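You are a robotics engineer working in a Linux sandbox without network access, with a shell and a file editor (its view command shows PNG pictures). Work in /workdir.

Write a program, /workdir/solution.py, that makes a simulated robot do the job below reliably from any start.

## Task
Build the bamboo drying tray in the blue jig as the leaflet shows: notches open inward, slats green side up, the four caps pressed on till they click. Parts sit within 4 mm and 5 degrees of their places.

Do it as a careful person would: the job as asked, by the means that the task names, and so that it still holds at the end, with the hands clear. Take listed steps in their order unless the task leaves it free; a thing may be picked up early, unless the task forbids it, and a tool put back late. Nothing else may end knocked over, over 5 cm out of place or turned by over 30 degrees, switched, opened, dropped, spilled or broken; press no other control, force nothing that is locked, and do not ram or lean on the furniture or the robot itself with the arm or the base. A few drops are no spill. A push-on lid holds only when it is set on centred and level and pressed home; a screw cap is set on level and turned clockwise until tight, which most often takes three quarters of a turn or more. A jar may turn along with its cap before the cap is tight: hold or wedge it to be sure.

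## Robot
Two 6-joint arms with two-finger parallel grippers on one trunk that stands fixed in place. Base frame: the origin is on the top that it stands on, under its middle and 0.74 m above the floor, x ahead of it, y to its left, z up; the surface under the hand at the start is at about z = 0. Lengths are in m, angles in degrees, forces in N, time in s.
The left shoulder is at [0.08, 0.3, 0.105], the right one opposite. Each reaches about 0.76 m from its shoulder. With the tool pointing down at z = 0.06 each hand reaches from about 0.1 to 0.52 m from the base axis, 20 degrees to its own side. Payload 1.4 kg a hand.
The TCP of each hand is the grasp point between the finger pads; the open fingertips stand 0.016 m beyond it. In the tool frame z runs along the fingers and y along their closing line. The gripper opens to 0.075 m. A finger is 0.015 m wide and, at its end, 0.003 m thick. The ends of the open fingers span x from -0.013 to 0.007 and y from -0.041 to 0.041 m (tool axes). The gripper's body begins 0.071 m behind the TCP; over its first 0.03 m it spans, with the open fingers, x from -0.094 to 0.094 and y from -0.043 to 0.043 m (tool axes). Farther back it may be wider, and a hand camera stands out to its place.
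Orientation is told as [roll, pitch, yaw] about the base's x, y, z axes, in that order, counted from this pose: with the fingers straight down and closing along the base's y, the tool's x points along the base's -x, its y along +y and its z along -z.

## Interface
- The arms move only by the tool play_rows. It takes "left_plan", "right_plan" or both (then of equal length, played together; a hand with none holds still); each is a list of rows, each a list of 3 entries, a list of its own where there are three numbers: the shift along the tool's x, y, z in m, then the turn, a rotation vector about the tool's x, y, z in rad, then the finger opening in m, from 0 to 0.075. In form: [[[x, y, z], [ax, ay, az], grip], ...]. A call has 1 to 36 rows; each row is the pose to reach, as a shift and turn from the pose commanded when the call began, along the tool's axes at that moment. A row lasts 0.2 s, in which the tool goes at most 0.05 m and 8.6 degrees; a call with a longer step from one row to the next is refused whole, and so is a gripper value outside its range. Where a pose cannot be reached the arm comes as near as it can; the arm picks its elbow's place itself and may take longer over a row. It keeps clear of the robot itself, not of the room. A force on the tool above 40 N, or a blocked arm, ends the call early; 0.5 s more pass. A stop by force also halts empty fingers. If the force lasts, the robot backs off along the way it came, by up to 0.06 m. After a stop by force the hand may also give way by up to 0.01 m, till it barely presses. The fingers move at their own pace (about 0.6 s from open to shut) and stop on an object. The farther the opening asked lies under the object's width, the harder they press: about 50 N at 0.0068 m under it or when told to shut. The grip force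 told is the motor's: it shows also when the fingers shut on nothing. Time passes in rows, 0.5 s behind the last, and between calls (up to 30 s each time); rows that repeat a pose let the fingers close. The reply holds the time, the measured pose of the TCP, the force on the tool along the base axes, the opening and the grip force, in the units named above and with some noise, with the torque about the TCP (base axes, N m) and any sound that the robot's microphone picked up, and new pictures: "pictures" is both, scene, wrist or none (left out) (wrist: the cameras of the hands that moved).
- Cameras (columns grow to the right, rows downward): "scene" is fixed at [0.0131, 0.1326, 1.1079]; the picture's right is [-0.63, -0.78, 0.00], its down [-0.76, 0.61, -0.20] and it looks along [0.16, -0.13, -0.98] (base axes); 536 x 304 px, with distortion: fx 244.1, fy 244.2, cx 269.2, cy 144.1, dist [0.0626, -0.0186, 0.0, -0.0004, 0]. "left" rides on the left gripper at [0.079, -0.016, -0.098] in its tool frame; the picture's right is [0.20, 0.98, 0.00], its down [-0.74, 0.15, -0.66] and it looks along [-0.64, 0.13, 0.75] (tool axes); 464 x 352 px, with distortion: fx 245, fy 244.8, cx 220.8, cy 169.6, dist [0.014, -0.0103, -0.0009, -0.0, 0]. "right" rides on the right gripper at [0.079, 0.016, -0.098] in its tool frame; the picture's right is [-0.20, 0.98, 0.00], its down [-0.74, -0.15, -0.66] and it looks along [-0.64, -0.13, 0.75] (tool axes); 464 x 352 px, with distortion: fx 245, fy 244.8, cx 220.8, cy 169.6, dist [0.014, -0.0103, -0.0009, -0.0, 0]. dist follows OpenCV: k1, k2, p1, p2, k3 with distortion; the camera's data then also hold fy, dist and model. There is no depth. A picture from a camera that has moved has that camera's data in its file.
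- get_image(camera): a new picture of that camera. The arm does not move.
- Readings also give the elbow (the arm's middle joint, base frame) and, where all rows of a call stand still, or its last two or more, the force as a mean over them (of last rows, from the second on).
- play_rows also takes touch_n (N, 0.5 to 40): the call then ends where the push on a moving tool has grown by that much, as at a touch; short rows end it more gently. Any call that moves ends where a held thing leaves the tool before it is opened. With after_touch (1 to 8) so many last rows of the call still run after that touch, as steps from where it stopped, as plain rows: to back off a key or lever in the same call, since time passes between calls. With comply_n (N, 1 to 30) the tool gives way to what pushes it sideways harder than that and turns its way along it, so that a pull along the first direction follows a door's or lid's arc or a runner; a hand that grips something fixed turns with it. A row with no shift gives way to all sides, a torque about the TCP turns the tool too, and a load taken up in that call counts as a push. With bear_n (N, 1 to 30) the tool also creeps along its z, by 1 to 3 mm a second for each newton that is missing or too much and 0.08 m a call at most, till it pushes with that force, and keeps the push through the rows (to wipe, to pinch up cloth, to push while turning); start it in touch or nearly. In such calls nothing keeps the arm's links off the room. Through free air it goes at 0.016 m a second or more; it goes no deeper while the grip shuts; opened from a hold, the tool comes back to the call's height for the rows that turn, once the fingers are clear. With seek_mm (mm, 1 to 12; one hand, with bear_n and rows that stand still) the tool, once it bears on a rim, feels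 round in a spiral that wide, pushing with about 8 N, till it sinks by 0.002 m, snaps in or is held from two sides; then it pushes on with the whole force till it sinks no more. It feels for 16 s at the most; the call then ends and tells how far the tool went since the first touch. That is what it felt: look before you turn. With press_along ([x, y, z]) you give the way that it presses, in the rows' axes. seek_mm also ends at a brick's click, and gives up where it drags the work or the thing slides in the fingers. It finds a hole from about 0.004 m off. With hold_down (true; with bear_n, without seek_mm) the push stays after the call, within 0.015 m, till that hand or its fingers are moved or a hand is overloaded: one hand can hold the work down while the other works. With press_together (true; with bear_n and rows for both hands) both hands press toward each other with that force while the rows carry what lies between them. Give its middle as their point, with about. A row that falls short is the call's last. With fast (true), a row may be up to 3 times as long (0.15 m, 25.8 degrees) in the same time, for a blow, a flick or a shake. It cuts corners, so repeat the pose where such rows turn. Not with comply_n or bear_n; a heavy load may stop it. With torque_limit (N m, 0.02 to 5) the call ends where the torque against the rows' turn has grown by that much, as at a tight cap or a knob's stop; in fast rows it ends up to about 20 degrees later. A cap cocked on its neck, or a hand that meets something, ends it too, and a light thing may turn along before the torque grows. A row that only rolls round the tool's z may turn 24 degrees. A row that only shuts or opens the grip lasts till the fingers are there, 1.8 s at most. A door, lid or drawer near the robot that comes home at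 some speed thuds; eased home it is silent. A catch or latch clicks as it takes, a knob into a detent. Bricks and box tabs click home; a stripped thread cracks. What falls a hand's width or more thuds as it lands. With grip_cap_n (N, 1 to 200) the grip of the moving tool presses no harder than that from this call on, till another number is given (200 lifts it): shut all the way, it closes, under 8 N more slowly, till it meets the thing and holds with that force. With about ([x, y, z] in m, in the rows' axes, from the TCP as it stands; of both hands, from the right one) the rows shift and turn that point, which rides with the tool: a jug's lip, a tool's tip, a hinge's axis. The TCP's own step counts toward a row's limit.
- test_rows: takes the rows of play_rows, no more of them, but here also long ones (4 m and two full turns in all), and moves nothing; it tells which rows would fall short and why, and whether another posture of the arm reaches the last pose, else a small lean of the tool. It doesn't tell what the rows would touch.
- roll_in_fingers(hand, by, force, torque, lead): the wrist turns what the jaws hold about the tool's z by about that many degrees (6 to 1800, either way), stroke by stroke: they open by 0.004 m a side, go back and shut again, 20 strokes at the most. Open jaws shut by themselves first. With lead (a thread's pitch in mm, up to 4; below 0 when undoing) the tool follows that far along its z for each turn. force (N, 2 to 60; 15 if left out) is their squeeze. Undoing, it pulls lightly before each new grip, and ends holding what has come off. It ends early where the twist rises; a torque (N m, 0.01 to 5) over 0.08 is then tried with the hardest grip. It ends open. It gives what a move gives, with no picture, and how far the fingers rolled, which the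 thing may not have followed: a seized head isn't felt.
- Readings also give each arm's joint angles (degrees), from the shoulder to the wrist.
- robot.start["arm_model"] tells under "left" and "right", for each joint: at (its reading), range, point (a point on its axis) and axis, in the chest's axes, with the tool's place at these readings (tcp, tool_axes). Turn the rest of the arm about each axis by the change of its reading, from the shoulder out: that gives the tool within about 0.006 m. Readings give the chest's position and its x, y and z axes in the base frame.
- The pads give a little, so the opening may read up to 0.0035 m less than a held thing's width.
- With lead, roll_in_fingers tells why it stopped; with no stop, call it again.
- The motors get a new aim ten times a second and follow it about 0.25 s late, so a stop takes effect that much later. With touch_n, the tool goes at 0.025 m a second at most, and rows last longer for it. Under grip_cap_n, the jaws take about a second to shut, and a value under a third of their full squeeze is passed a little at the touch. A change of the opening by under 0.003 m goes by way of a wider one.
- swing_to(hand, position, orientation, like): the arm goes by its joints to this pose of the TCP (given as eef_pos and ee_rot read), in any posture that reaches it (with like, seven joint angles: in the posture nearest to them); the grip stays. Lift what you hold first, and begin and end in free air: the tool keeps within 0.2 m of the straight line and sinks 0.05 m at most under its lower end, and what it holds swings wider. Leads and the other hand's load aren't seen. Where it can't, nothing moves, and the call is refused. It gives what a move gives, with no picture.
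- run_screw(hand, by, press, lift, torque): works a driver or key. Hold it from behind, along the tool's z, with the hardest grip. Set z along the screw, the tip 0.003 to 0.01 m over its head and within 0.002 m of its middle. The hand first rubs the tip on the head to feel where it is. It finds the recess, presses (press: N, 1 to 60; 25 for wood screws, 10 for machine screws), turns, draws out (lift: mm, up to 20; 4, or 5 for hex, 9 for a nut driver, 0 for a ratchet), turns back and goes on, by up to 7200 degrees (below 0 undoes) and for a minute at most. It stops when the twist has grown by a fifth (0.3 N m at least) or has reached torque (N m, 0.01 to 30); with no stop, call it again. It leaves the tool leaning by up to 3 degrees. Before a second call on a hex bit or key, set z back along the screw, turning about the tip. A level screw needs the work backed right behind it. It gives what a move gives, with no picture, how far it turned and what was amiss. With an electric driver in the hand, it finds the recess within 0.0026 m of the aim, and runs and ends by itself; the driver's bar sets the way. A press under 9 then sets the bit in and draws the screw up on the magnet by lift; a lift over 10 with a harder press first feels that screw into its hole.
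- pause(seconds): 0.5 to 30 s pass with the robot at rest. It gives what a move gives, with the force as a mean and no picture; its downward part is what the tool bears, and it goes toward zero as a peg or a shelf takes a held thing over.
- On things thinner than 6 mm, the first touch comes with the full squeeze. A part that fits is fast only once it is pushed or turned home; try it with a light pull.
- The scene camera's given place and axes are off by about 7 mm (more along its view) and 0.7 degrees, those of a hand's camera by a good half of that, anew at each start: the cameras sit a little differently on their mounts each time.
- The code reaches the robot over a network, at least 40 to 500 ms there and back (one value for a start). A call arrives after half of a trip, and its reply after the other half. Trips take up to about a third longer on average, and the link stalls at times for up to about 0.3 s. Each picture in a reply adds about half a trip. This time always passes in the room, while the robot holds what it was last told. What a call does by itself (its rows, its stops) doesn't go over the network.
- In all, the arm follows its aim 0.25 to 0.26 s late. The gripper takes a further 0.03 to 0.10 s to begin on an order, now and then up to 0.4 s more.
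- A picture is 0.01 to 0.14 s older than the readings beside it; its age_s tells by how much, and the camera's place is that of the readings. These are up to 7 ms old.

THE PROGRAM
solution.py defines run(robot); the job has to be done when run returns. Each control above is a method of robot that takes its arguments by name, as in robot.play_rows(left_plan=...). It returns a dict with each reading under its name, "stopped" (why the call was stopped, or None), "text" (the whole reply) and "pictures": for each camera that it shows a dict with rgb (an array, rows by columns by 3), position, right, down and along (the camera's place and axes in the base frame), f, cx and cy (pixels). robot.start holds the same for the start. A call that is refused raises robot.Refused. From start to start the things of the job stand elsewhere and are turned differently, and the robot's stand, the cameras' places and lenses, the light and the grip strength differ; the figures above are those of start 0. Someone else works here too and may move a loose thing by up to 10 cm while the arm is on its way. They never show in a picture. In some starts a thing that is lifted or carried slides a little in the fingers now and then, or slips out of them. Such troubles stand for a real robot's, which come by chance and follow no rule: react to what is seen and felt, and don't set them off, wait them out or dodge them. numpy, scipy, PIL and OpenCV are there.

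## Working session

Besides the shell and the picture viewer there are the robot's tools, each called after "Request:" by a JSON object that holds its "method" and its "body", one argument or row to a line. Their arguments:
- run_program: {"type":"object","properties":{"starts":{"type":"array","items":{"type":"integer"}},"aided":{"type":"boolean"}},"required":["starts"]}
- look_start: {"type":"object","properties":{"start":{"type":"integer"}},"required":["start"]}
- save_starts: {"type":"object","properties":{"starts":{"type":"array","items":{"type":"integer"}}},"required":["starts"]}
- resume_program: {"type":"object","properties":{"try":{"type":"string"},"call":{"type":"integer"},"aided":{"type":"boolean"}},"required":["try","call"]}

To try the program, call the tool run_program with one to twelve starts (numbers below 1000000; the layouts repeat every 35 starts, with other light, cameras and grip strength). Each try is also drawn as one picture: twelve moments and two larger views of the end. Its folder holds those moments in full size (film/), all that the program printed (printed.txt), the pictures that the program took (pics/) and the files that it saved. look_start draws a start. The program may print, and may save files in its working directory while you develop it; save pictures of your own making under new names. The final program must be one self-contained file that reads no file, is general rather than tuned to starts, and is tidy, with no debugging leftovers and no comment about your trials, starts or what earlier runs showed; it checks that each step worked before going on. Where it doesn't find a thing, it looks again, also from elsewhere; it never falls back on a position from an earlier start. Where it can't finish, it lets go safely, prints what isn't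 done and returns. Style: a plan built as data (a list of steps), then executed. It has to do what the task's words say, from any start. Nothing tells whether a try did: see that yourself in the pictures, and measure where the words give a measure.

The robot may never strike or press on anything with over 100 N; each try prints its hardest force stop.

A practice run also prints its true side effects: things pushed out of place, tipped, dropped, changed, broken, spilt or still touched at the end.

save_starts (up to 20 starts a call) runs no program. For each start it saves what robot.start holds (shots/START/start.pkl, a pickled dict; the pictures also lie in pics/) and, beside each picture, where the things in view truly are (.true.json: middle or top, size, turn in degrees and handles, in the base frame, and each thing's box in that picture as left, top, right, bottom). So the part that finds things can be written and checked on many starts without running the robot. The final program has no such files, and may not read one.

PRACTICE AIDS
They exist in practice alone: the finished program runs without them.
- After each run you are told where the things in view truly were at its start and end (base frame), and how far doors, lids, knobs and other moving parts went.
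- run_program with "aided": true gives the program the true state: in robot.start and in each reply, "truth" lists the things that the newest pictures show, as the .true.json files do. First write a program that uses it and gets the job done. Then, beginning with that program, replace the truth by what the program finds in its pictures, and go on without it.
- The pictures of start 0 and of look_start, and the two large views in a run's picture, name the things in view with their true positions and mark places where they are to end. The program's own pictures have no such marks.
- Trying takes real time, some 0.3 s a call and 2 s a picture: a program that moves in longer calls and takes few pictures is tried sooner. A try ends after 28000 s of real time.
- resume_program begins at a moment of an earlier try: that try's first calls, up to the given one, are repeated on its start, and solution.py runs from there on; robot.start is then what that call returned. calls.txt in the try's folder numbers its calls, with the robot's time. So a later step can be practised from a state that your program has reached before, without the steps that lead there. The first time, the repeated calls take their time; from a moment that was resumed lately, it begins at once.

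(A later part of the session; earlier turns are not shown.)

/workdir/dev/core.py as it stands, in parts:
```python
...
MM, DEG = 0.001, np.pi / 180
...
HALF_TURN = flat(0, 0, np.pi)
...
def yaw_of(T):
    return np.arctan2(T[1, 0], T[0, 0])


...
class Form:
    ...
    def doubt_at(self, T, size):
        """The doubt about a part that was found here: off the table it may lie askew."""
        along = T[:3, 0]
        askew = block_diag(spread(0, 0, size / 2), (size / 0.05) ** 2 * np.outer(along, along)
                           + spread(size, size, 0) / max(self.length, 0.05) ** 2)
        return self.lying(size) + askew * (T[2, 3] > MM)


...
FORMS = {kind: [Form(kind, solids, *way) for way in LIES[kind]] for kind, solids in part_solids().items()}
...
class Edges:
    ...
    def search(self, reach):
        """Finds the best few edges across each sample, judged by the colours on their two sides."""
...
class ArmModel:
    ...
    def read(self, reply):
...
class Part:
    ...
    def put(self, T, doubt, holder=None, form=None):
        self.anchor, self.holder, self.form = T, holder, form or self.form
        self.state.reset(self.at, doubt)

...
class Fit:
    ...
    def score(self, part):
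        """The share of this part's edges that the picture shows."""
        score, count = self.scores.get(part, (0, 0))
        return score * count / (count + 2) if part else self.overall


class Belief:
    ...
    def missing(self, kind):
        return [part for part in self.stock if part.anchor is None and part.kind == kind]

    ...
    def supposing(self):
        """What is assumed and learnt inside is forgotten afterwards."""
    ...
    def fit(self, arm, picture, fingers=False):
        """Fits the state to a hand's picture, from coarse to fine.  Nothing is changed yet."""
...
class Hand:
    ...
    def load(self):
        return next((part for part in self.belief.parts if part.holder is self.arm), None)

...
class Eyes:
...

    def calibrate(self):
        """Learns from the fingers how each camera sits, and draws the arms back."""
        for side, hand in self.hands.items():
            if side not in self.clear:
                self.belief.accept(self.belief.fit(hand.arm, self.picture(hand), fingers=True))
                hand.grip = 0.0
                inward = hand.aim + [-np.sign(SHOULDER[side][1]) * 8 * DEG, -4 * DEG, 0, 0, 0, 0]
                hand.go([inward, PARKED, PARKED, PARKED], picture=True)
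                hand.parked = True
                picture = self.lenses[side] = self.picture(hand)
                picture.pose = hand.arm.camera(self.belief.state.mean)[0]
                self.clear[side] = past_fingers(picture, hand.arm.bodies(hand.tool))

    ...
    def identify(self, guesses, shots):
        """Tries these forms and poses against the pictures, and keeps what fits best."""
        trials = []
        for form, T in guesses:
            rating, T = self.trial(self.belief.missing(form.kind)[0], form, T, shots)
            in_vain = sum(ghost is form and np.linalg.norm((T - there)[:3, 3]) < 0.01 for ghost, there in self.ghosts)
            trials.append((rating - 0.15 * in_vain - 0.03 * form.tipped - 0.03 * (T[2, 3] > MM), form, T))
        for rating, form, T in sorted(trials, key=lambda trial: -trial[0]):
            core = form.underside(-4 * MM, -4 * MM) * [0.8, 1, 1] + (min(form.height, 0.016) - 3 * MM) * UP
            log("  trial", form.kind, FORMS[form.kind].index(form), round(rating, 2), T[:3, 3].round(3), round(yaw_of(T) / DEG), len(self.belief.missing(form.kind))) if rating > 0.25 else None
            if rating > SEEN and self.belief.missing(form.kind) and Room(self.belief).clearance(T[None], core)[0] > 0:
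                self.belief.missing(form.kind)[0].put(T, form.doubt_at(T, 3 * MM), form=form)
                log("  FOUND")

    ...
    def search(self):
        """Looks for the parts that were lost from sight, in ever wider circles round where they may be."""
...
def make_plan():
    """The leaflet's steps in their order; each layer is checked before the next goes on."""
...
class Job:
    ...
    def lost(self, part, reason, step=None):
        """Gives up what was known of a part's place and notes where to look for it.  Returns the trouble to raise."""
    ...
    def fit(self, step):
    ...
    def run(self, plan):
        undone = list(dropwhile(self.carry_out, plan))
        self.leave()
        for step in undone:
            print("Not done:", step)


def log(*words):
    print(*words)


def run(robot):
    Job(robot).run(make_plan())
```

```bash
cd /workdir && cat src/i_job.py; cat dev/harness.py dev/wrap.py dev/make.py dev/at.py
```

```text
# ---------------------------------------------------------------- the job

@dataclass(frozen=True)
class Step:
    action: str
    kind: str
    x: float = 0.0
    y: float = 0.0

    def __str__(self):
        place = f" at x = {self.x:+.3f}, y = {self.y:+.3f} of the jig" if self.action == "fit" else "s"
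        return f"{self.action} the {self.kind}{place}"


def make_plan():
    """The leaflet's steps in their order; each layer is checked before the next goes on."""
    sides = (1, -1)
    return [Step("find", "part"),
            *(Step("fit", "batten", 0, s * PIN_Y) for s in sides), Step("check", "batten"),
            *(Step("fit", "rail", s * PIN_X, 0) for s in sides), Step("check", "rail"),
            *(Step("fit", "slat", 0, k * PITCH) for k in range(-4, 5)), Step("check", "slat"),
            *(Step("fit", "strip", s * PIN_X, 0) for s in sides), Step("check", "strip"),
            *(Step("fit", "cap", s * PIN_X, t * PIN_Y) for s in sides for t in sides)]


TRIES = 18
# For each kind: the height of its underside in place, and how far above that it meets what guides it.
LEVEL = {"batten": 0.012, "rail": 0.026, "slat": 0.0362, "strip": 0.046, "cap": 0.0552}
ENTRY = {"batten": 0.0062, "rail": 0.041, "slat": 0.0081, "strip": 0.021, "cap": 0.0118}
# The stages of a part's way in, each a list of poses in mm: the shift toward its far end, and the heights of its far
# and near ends.  It is lined up at the first.  A slat's far end goes in first and is pushed against the rail's wall.
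WAY_IN = {"batten": [[(0, 9, 9)], [(0, -2.5, -2.5)]],
          "rail": [[(0, 44, 44)], [(0, 32, 32)], [(0, 16, 16)], [(0, -2.5, -2.5)]],
          "slat": [[(-3, 11, 20)], [(-3, 3, 12), (3, 3, 12), (3, -1, -1), (0, -2, -2)]],
          "strip": [[(0, 24, 24)], [(0, 12, 12)], [(0, -2.5, -2.5)]],
          "cap": [[(0, 15, 15)], [(0, 2.5, 2.5)]]}
IN_HAND = spread(np.array([1.0, 0.3, 0.7]) * MM, np.array([0.4, 0.7, 0.4]) * DEG)
CREEP = spread(np.array([0.3, 0.05, 0.2]) * MM, np.array([0.05, 0.2, 0.05]) * DEG)
SLIDE = spread(np.array([5, 0.3, 3]) * MM, np.array([0.4, 4, 0.4]) * DEG)


def sloped(T, form, shift, ahead, behind):
    """The pose shifted along its x, with its two ends raised by these heights."""
    return T @ pose((shift, 0, (ahead + behind) / 2), turn((0, (behind - ahead) / form.length, 0)))


def clamped(T, form):
    """A part's pose in the tool's frame once the jaws have squared and centred it."""
    across = T[1, :3] * [form.round, 1, 0]
    across = T[:3, :3] @ across / np.linalg.norm(across)
    T = about(PAD, np.cross(across, [0, 1, 0]) / np.sinc(np.arccos(min(across[1], 1)) / np.pi)) @ T
    return pose((0, -T[1, 3], 0)) @ T


class Job:
    def __init__(self, robot):
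        self.robot, self.eyes = robot, Eyes(robot)
        self.belief, self.hands = self.eyes.belief, self.eyes.hands
        self.step, self.in_work, self.begun, self.unclicked, self.jig_shots = None, None, [], [], []

    # ---- places

    def placed(self, kind):
        return [part for part in self.belief.parts if part.kind == kind and part.slot]

    def goals(self, step=None):
        """The poses that will do for a step's part, from where the parts under it truly lie."""
        step = step or self.step
        if step.kind == "batten":
            a, b = np.array([[-PIN_X, step.y], [PIN_X, step.y]])
        elif step.kind == "slat":
            a, b = (apply(rail.pose, [[np.sign(rail.slot.x) * step.y, 0, 0]])[0, :2] for rail in self.placed("rail"))
        else:
            pins = np.vstack([apply(batten.pose, [[-PIN_X, 0, 0], [PIN_X, 0, 0]])[:, :2] for batten in self.placed("batten")])
            ys = (step.y, step.y) if step.kind == "cap" else (-np.sign(step.x) * PIN_Y, np.sign(step.x) * PIN_Y)
            a, b = (pins[np.linalg.norm(pins - [step.x, y], axis=1).argmin()] for y in ys)
        return flat(*(a + b) / 2, np.arctan2(*(b - a)[::-1]), LEVEL[step.kind]) @ UPRIGHT[step.kind].likes

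    def nearest_goal(self, T, step=None):
        goals = self.goals(step)
        return goals[np.argmax(goals[:, :2, 0] @ T[:2, 0])]

    def seated(self, form, T, step=None):
        """Whether a part in this pose is in the step's place."""
        miss = np.abs(apply(T, form.ends) - apply(self.nearest_goal(T, step), form.ends))
        return not form.tipped and (miss < np.array([3.5 if form.kind == "batten" else 2.5, 2.5, 3]) * MM).all()

    def planner(self, part):
        return Planner(self.belief, self.eyes.foreign, self.eyes.bare, part)

    def choose(self, loose):
        """The cheapest move that brings one of these parts to the step's place, or nearer to it."""
        goals = self.goals()
        for part in loose:
            if part.form is UPRIGHT["cap"] and (np.abs(part.miss(goals[0])) < [4 * MM, 4 * MM, ENTRY["cap"]]).all():
                return self.planner(part).push()
        first = [part for part in loose if part is self.in_work or part.pose[2, 3] > 5 * MM]
        planners = sorted(map(self.planner, first or loose), key=lambda planner: planner.starts[0].min())[:2]
        if planners[0].starts[0].min() > DRAG_COST and planners[0].drag().cost < DRAG_COST:
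            return planners[0].drag()
        return min((planner.move_to(goals) for planner in planners), key=lambda move: move.cost)

    def lost(self, part, reason, step=None):
        """Gives up what was known of a part's place and notes where to look for it.  Returns the trouble to raise."""
        form, upright, goal = part.form, UPRIGHT[part.kind], self.goals(step)[0]
        self.eyes.hints.append((form, Room(self.belief, without=part).resting(form, part.pose)))
        if np.linalg.norm((part.pose - goal)[:2, 3]) < 0.03:
            heights = np.linspace(0, ENTRY[part.kind], 2 + int(ENTRY[part.kind] / 0.02))
            self.eyes.hints += [(upright, sloped(goal, upright, 0, a, b)) for a, b in product(heights, heights)
                                if a == b or not upright.round]
        part.forget()
        return Trouble(f"the {part.kind} {reason}")

    # ---- handling

    def approach(self, move):
        """Brings the hand close over the part, and makes sure on the way that the part is still there."""
        hand, part, planned = self.eyes.use(move.side), move.part, move.part.pose
        for close in (False, True):
            hand.grip = move.opening if close else max(move.opening, 0.05)
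            if close:
                hand.settle(raised(part.pose @ move.tool, part.form.height + 2 * MM), picture=True)
            else:
                hand.travel(raised(planned @ move.tool, 0.04), picture=True)
            if not self.eyes.spot(hand, part, MM if close else 1.5 * MM):
                self.eyes.ghosts.append((part.form, planned))
                raise self.lost(part, "is not where it was")
            if np.abs(part.miss(planned)).max() > 5 * MM:
                raise Trouble(f"the {part.kind} lies otherwise than it did")
        cover(self.eyes.bare, apply(part.pose, part.form.corners(0.014)), 1)
        return hand

    def drag(self, hand, move):
        part = move.part
        for T, pace in ((part.pose, 0.004), (move.target, 0.002)):
            hand.glide(raised(T @ move.tool, -0.012), pace=pace)
            log("  drag", np.round(step_to(T @ move.tool, hand.tool) * np.repeat([1 / MM, 1 / DEG], 3), 1))
        hand.glide(raised(hand.tool, 0.03))
        part.failed.clear()
        self.eyes.hints.append((part.form, move.target))
        self.lost(part, "has been dragged")

    def grasp(self, hand, form):
        """Shuts the jaws; tells whether they have something of this form's width."""
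        hand.set_grip(0)
        log("  width", hand.arm.opening)
        return form.width - 3.7 * MM < hand.arm.opening < form.width + 2 * MM

    def take(self, hand, move):
        part = self.in_work = move.part
        tool = part.pose @ move.tool
        part.failed.append(tool)
        hand.settle(tool, pace=0.002, shake=0.55)
        log("  at grasp", np.round(step_to(tool, hand.tool) * np.repeat([1 / MM, 1 / DEG], 3), 1))
        if hand.tool[2, 3] - tool[2, 3] > 2 * MM:
            hand.settle(raised(tool, tool[2, 3] - hand.tool[2, 3]), shake=0.55)
            log("  at grasp again", np.round(step_to(tool, hand.tool) * np.repeat([1 / MM, 1 / DEG], 3), 1))
        if hand.tool[2, 3] - tool[2, 3] > 4.5 * MM or not self.grasp(hand, part.form):
            self.release(hand)
            raise self.lost(part, "did not come between the fingers")
        part.put(clamped(inverse(hand.tool) @ part.pose, part.form), IN_HAND, hand.arm)
        part.firm = True
        hand.glide(raised(hand.tool, 0.025), picture=True, pace=0.004)
        self.watch(hand, insist=True)
        part.failed.pop()

    def feel(self, hand):
        if hand.arm.opening < hand.load.form.width - 5 * MM:
            raise self.lost(hand.load, "has slipped out of the fingers")

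    def watch(self, hand, insist=False):
        """Measures how the part sits in the hand.  Once it has slid it must be taken anew before it is fitted."""
        self.feel(hand)
        part, before = hand.load, hand.load.own_pose()
        slid = [(pose((0, 0, 3 * MM)) @ pivot(angle) @ before, SLIDE) for angle in (0, -8, 8, -16, 16, -25, 25)]
        seen = self.eyes.look(hand, part, [(before, CREEP)] + slid)
        change = part.own_pose() @ inverse(before)
        log("   in hand", np.round(step_to(pose(PAD), change @ pose(PAD)) * np.repeat([1 / MM, 1 / DEG], 3), 1))
        part.firm &= seen and np.linalg.norm(apply(change, [PAD]) - PAD) < 3 * MM and change[2, 2] > np.cos(6 * DEG)
        if insist and not part.firm:
            raise Trouble(f"the {part.kind} does not sit in the fingers as it was taken")

    def lower(self, hand, *poses):
        """Shakes the load down through these poses."""
        hand.settle(*(T @ inverse(hand.load.own_pose()) for T in poses), picture=True, pace=0.0015, shake=0.55)
        self.watch(hand)

    def release(self, hand):
        part = hand.load
        if part:
            part.put(part.pose, part.form.lying(MM))
        hand.set_grip(max(hand.grip, hand.arm.opening + 8 * MM))
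        hand.settle(raised(hand.tool, 0.025), picture=bool(part), pace=0.004, shake=0)
        for other in self.belief.parts[1:]:
            other.loosen(other.form.lying((0.5 if other.slot else 0.2) * MM))

    def lay_down(self, hand, T, lean=0):
        """Lets the load go in this pose, unless something holds it up."""
        part = hand.load
        leaning = inverse(part.own_pose()) @ pivot(lean) @ part.own_pose()
        hand.travel(raised(T, 0.015) @ leaning @ inverse(part.own_pose()), picture=True)
        self.watch(hand)
        self.lower(hand, raised(T, -2.5 * MM) @ leaning)
        log("  laid", np.round(part.miss(T) / MM, 1).tolist())
        if part.miss(T)[:, 2].max() > (7 + 4 * part.held_up) * MM:
            part.held_up += 1
            cover(self.eyes.bare, apply(T, part.form.corners(0.01)), 0)
            raise Trouble(f"something is in the way of the {part.kind}")
        part.held_up = 0
        self.release(hand)
        part.put(Room(self.belief, without=part).resting(part.form, part.pose), part.form.lying(MM))
        if T[2, 2] < 0.9 or not self.eyes.spot(hand, part, MM):
            raise self.lost(part, "has to be looked for where it was laid down")

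    def put_aside(self, hand):
        self.eyes.use(hand.side).set_grip(0)
        self.feel(hand)
        self.lay_down(hand, *self.planner(hand.load).aside(self.goals()))

    def hand_over(self, giver):
        """Passes a tipped part to the other hand, which then holds it upright."""
        part, upright = giver.load, UPRIGHT[giver.load.kind]
        taker = spare = next(hand for hand in self.hands.values() if hand is not giver)
        cost, meeting, tool = self.planner(part).meeting(giver.arm, part.own_pose())
        log("  meeting", cost, meeting.round(2).tolist(), tool.round(2).tolist())
        if cost >= NEVER:
            raise Trouble(f"the hands cannot meet at the {part.kind}")
        giver.travel(meeting, picture=True)
        self.watch(giver, insist=True)
        taker.grip = upright.width + 0.03
        taker.travel(part.pose @ part.form.upright @ tool @ pose((0, 0, -0.07)), picture=True)
        try:
            for back in (0.04, 0.02, 0):
                self.eyes.look(taker, part, [(part.own_pose(), IN_HAND)])
                taker.settle(part.pose @ part.form.upright @ tool @ pose((0, 0, -back)), picture=back > 0)
            if not self.grasp(taker, upright):
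                raise Trouble(f"the other hand did not get the {part.kind}")
            part.put(clamped(inverse(taker.tool) @ part.pose @ part.form.upright, upright), 6 * IN_HAND, taker.arm, upright)
            spare = giver
        finally:
            spare.withdraw()

    def line_up(self, hand, aim):
        """Brings the load to the pose that aim gives, as that is measured on the way."""
        part = hand.load
        for turn_ in range(5):
            hand.settle(aim() @ inverse(part.own_pose()), picture=turn_ == 0)
            if turn_ == 0:
                self.watch(hand, insist=True)
            log("  miss", np.round(part.miss(aim()) / MM, 1).tolist())
            if np.abs(part.miss(aim())[:, :2]).max() < ((1.2 if part.kind == "slat" else 0.6) + 0.15 * turn_) * MM:
                break

    def insert(self, hand, near):
        """Lines the load up with its place and lets it down, again and again if need be.  True once it is in."""
        part, (hover, *stages) = hand.load, WAY_IN[hand.load.kind]
        far_is_ahead = part.own_pose()[0, 0] < 0

        def at(row):
            shift, far, close = np.array(row) * [1 + attempt / 3, 1, 1] * MM
            return sloped(self.nearest_goal(near), part.form, *((shift, far, close) if far_is_ahead else (-shift, close, far)))

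        def passes(stage):
            self.lower(hand, *map(at, stage))
            log("  down", stage[-1][1], np.round(part.miss(self.nearest_goal(near)) / MM, 1).tolist())
            return hand.clicked or part.miss(at(stage[-1]))[:, 2].max() < 5.8 * MM

        attempt = 0
        hand.travel(raised(at(hover[0]), 0.012) @ inverse(part.own_pose()), picture=True)
        self.watch(hand, insist=True)
        for attempt in range(6):
            self.line_up(hand, lambda: at(hover[0]))
            hand.clicked = False
            if all(map(passes, stages)):
                return True
        return False

    def press(self, hand, part, forces):
        """Presses down on a cap, harder and harder, till it clicks; then lets go."""
        for force in forces:
            if not hand.clicked:
                hand.play([hand.aim] * 14, bear_n=force, press_along=(-hand.tool[2, :3]).tolist())
                log("  bear", force, np.round(part.miss(self.goals()[0])[0] / MM, 1), np.round(hand.tool[:3, 3] / MM, 1), hand.clicked)
        self.release(hand)
        if not hand.clicked:
            self.unclicked.append(self.step)
            if self.unclicked.count(self.step) < 3:
                raise self.lost(part, "did not click")
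            print("Not done: no click was heard at the step to", self.step)
        part.put(self.goals()[0], part.form.lying(MM))
        part.slot = self.step

    def confirm(self, hand, part):
        """Whether the part is in its place: at that height it must fit there both from above and from its side."""
        def fits():
            T = self.nearest_goal(part.pose)
            T = levelled(part.pose, T[2, 3]) if np.abs(part.miss(T)[:, :2]).max() < 2.5 * MM else T
            part.put(T, part.form.lying(1.5 * MM))
            seen = self.eyes.look(hand, part, [(T, part.form.lying(0))], enough=0.55)
            log("  result", seen, np.round(part.miss(self.nearest_goal(T)) / MM, 1).tolist())
            return seen and self.seated(part.form, part.pose)

        return fits() and any(self.eyes.shoot(*view) and fits() for view in self.eyes.side_views(hand, part))

    def make(self, move):
        hand, part = self.approach(move), move.part
        if move.way == "drag":
            return self.drag(hand, move)
        if move.way == "push":
            hand.clicked = False
            hand.settle(part.pose @ move.tool, pace=0.002, shake=0.55)
            return self.press(hand, part, (12, 20, 30))
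        self.take(hand, move)
        if move.way == "hand over":
            return self.hand_over(hand)
        if move.way != "fit":
            return self.lay_down(hand, move.target)
        if not self.insert(hand, move.target):
            self.put_aside(hand)
            raise self.lost(part, "does not go in")
        if part.kind == "cap":
            return self.press(hand, part, (7, 12, 18))
        self.release(hand)
        if not self.confirm(hand, part):
            raise self.lost(part, "is not seen in its place")
        return None

    # ---- the steps: each tells whether it is done, and else gets nearer to that

    def find(self, step):
        eyes = self.eyes
        eyes.calibrate()
        self.begun.append(step)
        if not self.jig_shots:
            self.jig_shots = eyes.find_jig(eyes.scene_chart() if self.begun.count(step) % 2 else eyes.hand_chart())
        chart = eyes.survey(shots=self.jig_shots, untouched=True)
        eyes.foreign[:] = np.where(chart.sharp > 0.2, np.minimum(chart.foreign(), grown(eyes.foreign, 0.03)), eyes.foreign)
        if any(self.belief.missing(kind) for kind in COUNT):
            eyes.survey(untouched=True)
        return True

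    def fit(self, step):
        self.step = step
        self.begun.append(step)
        loose = [part for part in self.belief.parts if part.kind == step.kind and not part.slot]
        for part in loose:
            if step.kind != "cap" and self.seated(part.form, part.pose):
                part.put(levelled(part.pose, LEVEL[step.kind]), part.form.lying(0.7 * MM))
                part.slot = step
        if any(part.slot == step for part in self.belief.parts):
            return True
        if not loose:
            self.eyes.survey()
            return False
        move = self.choose(loose)
        log(f"{step}: {move.way} {move.side} cost {move.cost:.1f} form {FORMS[step.kind].index(move.part.form)} tilt {np.degrees(np.arccos(-move.tool[2, 2])):.0f} at {move.tool[0, 3]:.3f} opening {move.opening:.3f} from {move.part.pose[:3, 3].round(3)}")
        if move.cost >= NEVER:
            raise self.lost(move.part, "cannot be taken where it is seen")
        self.make(move)
        return False

    def check(self, step):
        if step not in self.begun:
            parts = self.placed(step.kind)
            shots = self.eyes.tour(np.vstack([apply(part.pose, part.form.ends) for part in parts]), 3, 0.7)
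            for part in parts:
                rating, T = self.eyes.trial(part, part.form, part.pose, shots)
                log("  check", round(rating, 2), np.round((apply(T, part.form.ends) - apply(self.nearest_goal(T, part.slot), part.form.ends)) / MM, 1).tolist())
                if rating < SEEN or not self.seated(part.form, T, part.slot):
                    self.lost(part, "is no longer in its place", part.slot)
            self.begun.append(step)
            return False
        return all(self.fit(slot) for slot in dict.fromkeys(self.begun) if (slot.action, slot.kind) == ("fit", step.kind))

    def free_hands(self):
        for hand in self.hands.values():
            if hand.load:
                self.put_aside(hand)
            elif hand.grip == 0 and hand.arm.opening > 4 * MM:
                self.release(hand)

    def carry_out(self, step):
        """Works at a step till it is seen to be done, clearing up after each mishap."""
        for _ in range(TRIES):
            try:
                self.free_hands()
                self.eyes.search()
                if getattr(self, step.action)(step):
                    return True
            except (Trouble, self.robot.Refused) as trouble:
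                print(f"While trying to {step}: {trouble}")
        return False

    def leave(self):
        """Lays down whatever is held and takes the hands clear."""
        for _ in range(6):
            with suppress(Trouble, self.robot.Refused):
                self.free_hands()
                for hand in self.hands.values():
                    hand.park()
                return

    def run(self, plan):
        undone = list(dropwhile(self.carry_out, plan))
        self.leave()
        for step in undone:
            print("Not done:", step)


def log(*words):
    print(*words)


def run(robot):
    Job(robot).run(make_plan())
"""dev harness: logs to log.txt, records calls, checkpoints before each step, resumes from them"""
import kin,core,shutil,pickle,glob,time,os,traceback,json
import numpy as np
def save(job,R,fn,core=core):
    ids={id(f):(k,i) for k,fs in core.FORMS.items() for i,f in enumerate(fs)};ids[id(R)]='R'
    shots,job.jig_shots=job.jig_shots,[]
    class P(pickle.Pickler):
        def persistent_id(s,o): return ids.get(id(o))
    P(open(fn,'wb')).dump(job);job.jig_shots=shots
def restore(R,fn,core=core):
    class U(pickle.Unpickler):
        def persistent_load(s,i): return R if i=='R' else core.FORMS[i[0]][i[1]]
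    return U(open(fn,'rb')).load()
class Rec(kin.Rec):
    t=0
    def __getattr__(s,name):
        g=kin.Rec.__getattr__(s,name)
        def h(**k):
            r=g(**k);s.t=r.get('time_s',s.t);return r
        return h
def run(robot):
    cfg=json.load(open('/workdir/dev/cfg.json')) if os.path.exists('/workdir/dev/cfg.json') else {}
    shutil.copy('/workdir/dev/core.py','core_used.py');R=Rec(robot);f=open('log.txt','w');t0=time.time()
    def log(*w): print(f'{R.n:4d} {R.t:6.0f} {time.time()-t0:5.0f}|',*w,file=f,flush=True)
    def both(*w): log('PRINT',*w);print(*w)
    core.log=log;core.print=both;co=core.Job.carry_out
    def carry_out(job,step):
        k=core.make_plan().index(step)
        if k>=cfg.get('until',99): return False
        save(job,R,f'ckpt_{k:02d}_call{R.n}_t{R.t:.1f}.pkl');log('STEP',k,step);return co(job,step)
    core.Job.carry_out=carry_out
    try:
        job=None
        if R.start['time_s']>0:
            fn=sorted(glob.glob(f"/workdir/runs/*/ckpt_*_t{R.start['time_s']:.1f}.pkl"))[0];b=os.path.basename(fn).split('_')
            R.n=int(b[2][4:]);R.t=R.start['time_s'];job=restore(R,fn);log('resumed',fn)
        if cfg.get('hook'): __import__(cfg['hook']).install(core,R,cfg)
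        if job: job.run(core.make_plan()[int(b[1]):])
        else: core.run(R)
    except Exception: log(traceback.format_exc());print(traceback.format_exc()[-600:])
    log('END');print('END calls',R.n,'sim',R.t,'real',round(time.time()-t0),'cpu',round(time.process_time()))
import os;os.environ['OPENBLAS_NUM_THREADS']='1'
import sys; sys.path.insert(0,'/workdir/dev')
import harness
def run(robot): harness.run(robot)
import glob,sys
s=''.join(open(f).read() for f in sorted(glob.glob('/workdir/src/*.py'))).rstrip()+'\n'
open('/workdir/dev/core.py','w').write(s)
if len(sys.argv)>1 and sys.argv[1]=='final': open('/workdir/solution.py','w').write(s)
"""at(run,N): the job as it stood at the look after call N (replayed from the last checkpoint with the run's own core)"""
import sys,glob,pickle,importlib.util,os
os.environ['OPENBLAS_NUM_THREADS']='1'
import numpy as np
class End(Exception): pass
class Refused(Exception): pass
def calls(run):
    l=open(f'/workdir/runs/{run}/log.txt').readline();n=int(l.split()[0]) if 'resumed' in l else 0
    f=open(f'/workdir/runs/{run}/log.pkl','rb')
    while True:
        try: name,k,r=pickle.load(f)
        except EOFError: return
        if r is not None: yield n,name,k,r;n+=1
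class R:
    Refused=Refused
    def __init__(s,run,n0,stop):
        s.it=calls(run);s.n=n0;s.stop=stop
        for n,_,_,r in s.it:
            if n==0 or not hasattr(s,'start'): s.start=r
            if n>=n0: break
    def __getattr__(s,name):
        if name.startswith('_') or name=='start': raise AttributeError(name)
        def f(**k):
            if s.n>=s.stop: raise End
            s.n,nm,k0,r=next(s.it)
            assert nm==name,(s.n,nm,name)
            return r
        return f
def core_of(run):
    sp=importlib.util.spec_from_file_location('core',f'/workdir/runs/{run}/core_used.py');C=importlib.util.module_from_spec(sp);sys.modules['core']=C;sp.loader.exec_module(C);return C
def at(run,N,C=None,method='look'):
    C=C or core_of(run);C.log=lambda *a:None
    cks=[(int(os.path.basename(f).split('_')[2][4:]),f) for f in glob.glob(f'/workdir/runs/{run}/ckpt_*')]
    n0,fn=max([c for c in cks if c[0]<N],default=(0,None));r=R(run,n0,N+(method!='look')*999)
    class U(pickle.Unpickler):
        def persistent_load(s,i): return r
    got=[];cls=C.Eyes if hasattr(C.Eyes,method) else C.Job;orig=getattr(cls,method)
    def look(self,*a,**k):
        if r.n>=N: got.append((a,k));raise End
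        return orig(self,*a,**k)
    setattr(cls,method,look)
    try:
        if fn: job=U(open(fn,'rb')).load();job.run(C.make_plan()[int(os.path.basename(fn).split('_')[1]):])
        else: job=C.Job(r);job.prepare();job.run(C.make_plan())
    except End: pass
    setattr(cls,method,orig)
    return C,job,got[0] if got else None
```

```bash
cd /workdir && python3 - <<'E'
import re
p='src/h_eyes.py';s=open(p).read()
s=s.replace('''    def calibrate(self):
''','''    def tell_ends(self, hand, part):
        """Turns a part round in the belief, if its two ends differ and the picture fits that better."""
        if len(part.form.likes) == 1:
            picture, scores = self.picture(hand), []
            for T in (part.pose, part.pose @ HALF_TURN):
                with self.belief.supposing():
                    part.put(T, part.form.doubt_at(T, 2 * MM))
                    scores.append(self.belief.fit(hand.arm, picture).score(part))
            log("   ends", np.round(scores, 2))
            if scores[1] > scores[0] + 0.04:
                part.put(T, part.form.doubt_at(T, 2 * MM))

    def calibrate(self):
''')
s=s.replace('''            log("  trial", form.kind, FORMS[form.kind].index(form), round(rating, 2), T[:3, 3].round(3), round(yaw_of(T) / DEG), len(self.belief.missing(form.kind))) if rating > 0.25 else None
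''','''            log("  trial", form.kind, FORMS[form.kind].index(form), round(rating, 2), T[:3, 3].round(3), round(yaw_of(T) / DEG), len(self.belief.missing(form.kind)))
''')
open(p,'w').write(s)
p='src/i_job.py';s=open(p).read()
s=s.replace('''                raise self.lost(part, "is not where it was")
''','''                raise self.lost(part, "is not where it was")
            if close:
                self.eyes.tell_ends(hand, part)
''')
open(p,'w').write(s)
p='src/g_hand.py';s=open(p).read()
open(p,'w').write(s)
E
cat > dev/make.py <<'E'
import glob,sys,re
s=''.join(open(f).read() for f in sorted(glob.glob('/workdir/src/*.py'))).rstrip()+'\n'
open('/workdir/dev/core.py','w').write(s)
t=s.replace('def log(*words):\n    print(*words)\n\n\n','')
t=''.join(l for l in t.splitlines(True) if not l.lstrip().startswith('log('))
assert not re.search(r'(?<![.\w])log\(',t)
compile(t,'final','exec');open('/workdir/tmp/final.py','w').write(t)
open('/workdir/solution.py','w').write(t if sys.argv[1:]==['final'] else open('/workdir/dev/wrap.py').read())
E
cat > dev/at.py <<'E'
"""at(run,N): the job as it stood at the look after call N (replayed from the last checkpoint with the run's own core)"""
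import sys,glob,pickle,importlib.util,os
os.environ['OPENBLAS_NUM_THREADS']='1'
import numpy as np
class End(BaseException): pass
class Refused(Exception): pass
def calls(run):
    l=open(f'/workdir/runs/{run}/log.txt').readline();n=int(l.split()[0]) if 'resumed' in l else 0
    f=open(f'/workdir/runs/{run}/log.pkl','rb')
    while True:
        try: name,k,r=pickle.load(f)
        except EOFError: return
        if r is not None: yield n,name,k,r;n+=1
class R:
    Refused=Refused
    def __init__(s,run,n0,stop):
        s.it=calls(run);s.n=n0;s.stop=stop
        for n,_,_,r in s.it:
            if n==0 or not hasattr(s,'start'): s.start=r
            if n>=n0: break
    def __getattr__(s,name):
        if name.startswith('_') or name=='start': raise AttributeError(name)
        def f(**k):
            if s.n>=s.stop: raise End
            s.n,nm,k0,r=next(s.it)
            assert nm==name,(s.n,nm,name)
            return r
        return f
def core_of(run):
    sp=importlib.util.spec_from_file_location('core',f'/workdir/runs/{run}/core_used.py');C=importlib.util.module_from_spec(sp);sys.modules['core']=C;sp.loader.exec_module(C);return C
def at(run,N,C=None,method='look',verbose=False):
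    C=C or core_of(run);C.log=print if verbose else lambda *a:None
    cks=[(int(os.path.basename(f).split('_')[2][4:]),f) for f in glob.glob(f'/workdir/runs/{run}/ckpt_*')]
    n0,fn=max([c for c in cks if c[0]<N or c[0]==0],default=(0,None));r=R(run,n0,N+(method!='look')*999)
    class U(pickle.Unpickler):
        def persistent_load(s,i): return r if i=='R' else C.FORMS[i[0]][i[1]]
    got=[];cls=C.Eyes if hasattr(C.Eyes,method) else C.Job;orig=getattr(cls,method)
    def look(self,*a,**k):
        if r.n>=N: got.append((a,k));raise End
        return orig(self,*a,**k)
    setattr(cls,method,look)
    try:
        job=U(open(fn,'rb')).load();job.run(C.make_plan()[int(os.path.basename(fn).split('_')[1]):])
    except End: pass
    setattr(cls,method,orig)
    return C,job,got[0] if got else None
E
python3 dev/make.py && cat solution.py && wc tmp/final.py && ls dev/cfg.json; rm -f dev/cal7.pkl; df -h /workdir | tail -1; du -sh runs; cat dev/kin.py | sed -n 1,80p | grep -n "class Rec" -A22
```

```text
import os;os.environ['OPENBLAS_NUM_THREADS']='1'
import sys; sys.path.insert(0,'/workdir/dev')
import harness
def run(robot): harness.run(robot)
  1984  12369 102147 tmp/final.py
/dev/vda        252G  4.1G   78G   6% /
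2.0G	runs
45:class Rec:
46-    """records every call for offline study"""
47-    def __init__(s,robot,fn='log.pkl'):
48-        s.r=robot;s.start=robot.start;s.Refused=robot.Refused;s.f=open(fn,'wb');s.n=0
49-        pickle.dump(('start',{},dict(robot.start)),s.f)
50-    def note(s,name,**k):
51-        pickle.dump((name,k,None),s.f);s.f.flush()
52-    def __getattr__(s,name):
53-        f=getattr(s.r,name)
54-        def g(**k):
55-            r=f(**k);s.n+=1
56-            pickle.dump((name,k,dict(r)),s.f);s.f.flush()
57-            return r
58-        return g
59-def load(fn):
60-    out=[]
61-    with open(fn,'rb') as f:
62-        while True:
63-            try: out.append(pickle.load(f))
64-            except EOFError: return outls: cannot access 'dev/cfg.json': No such file or directory
```

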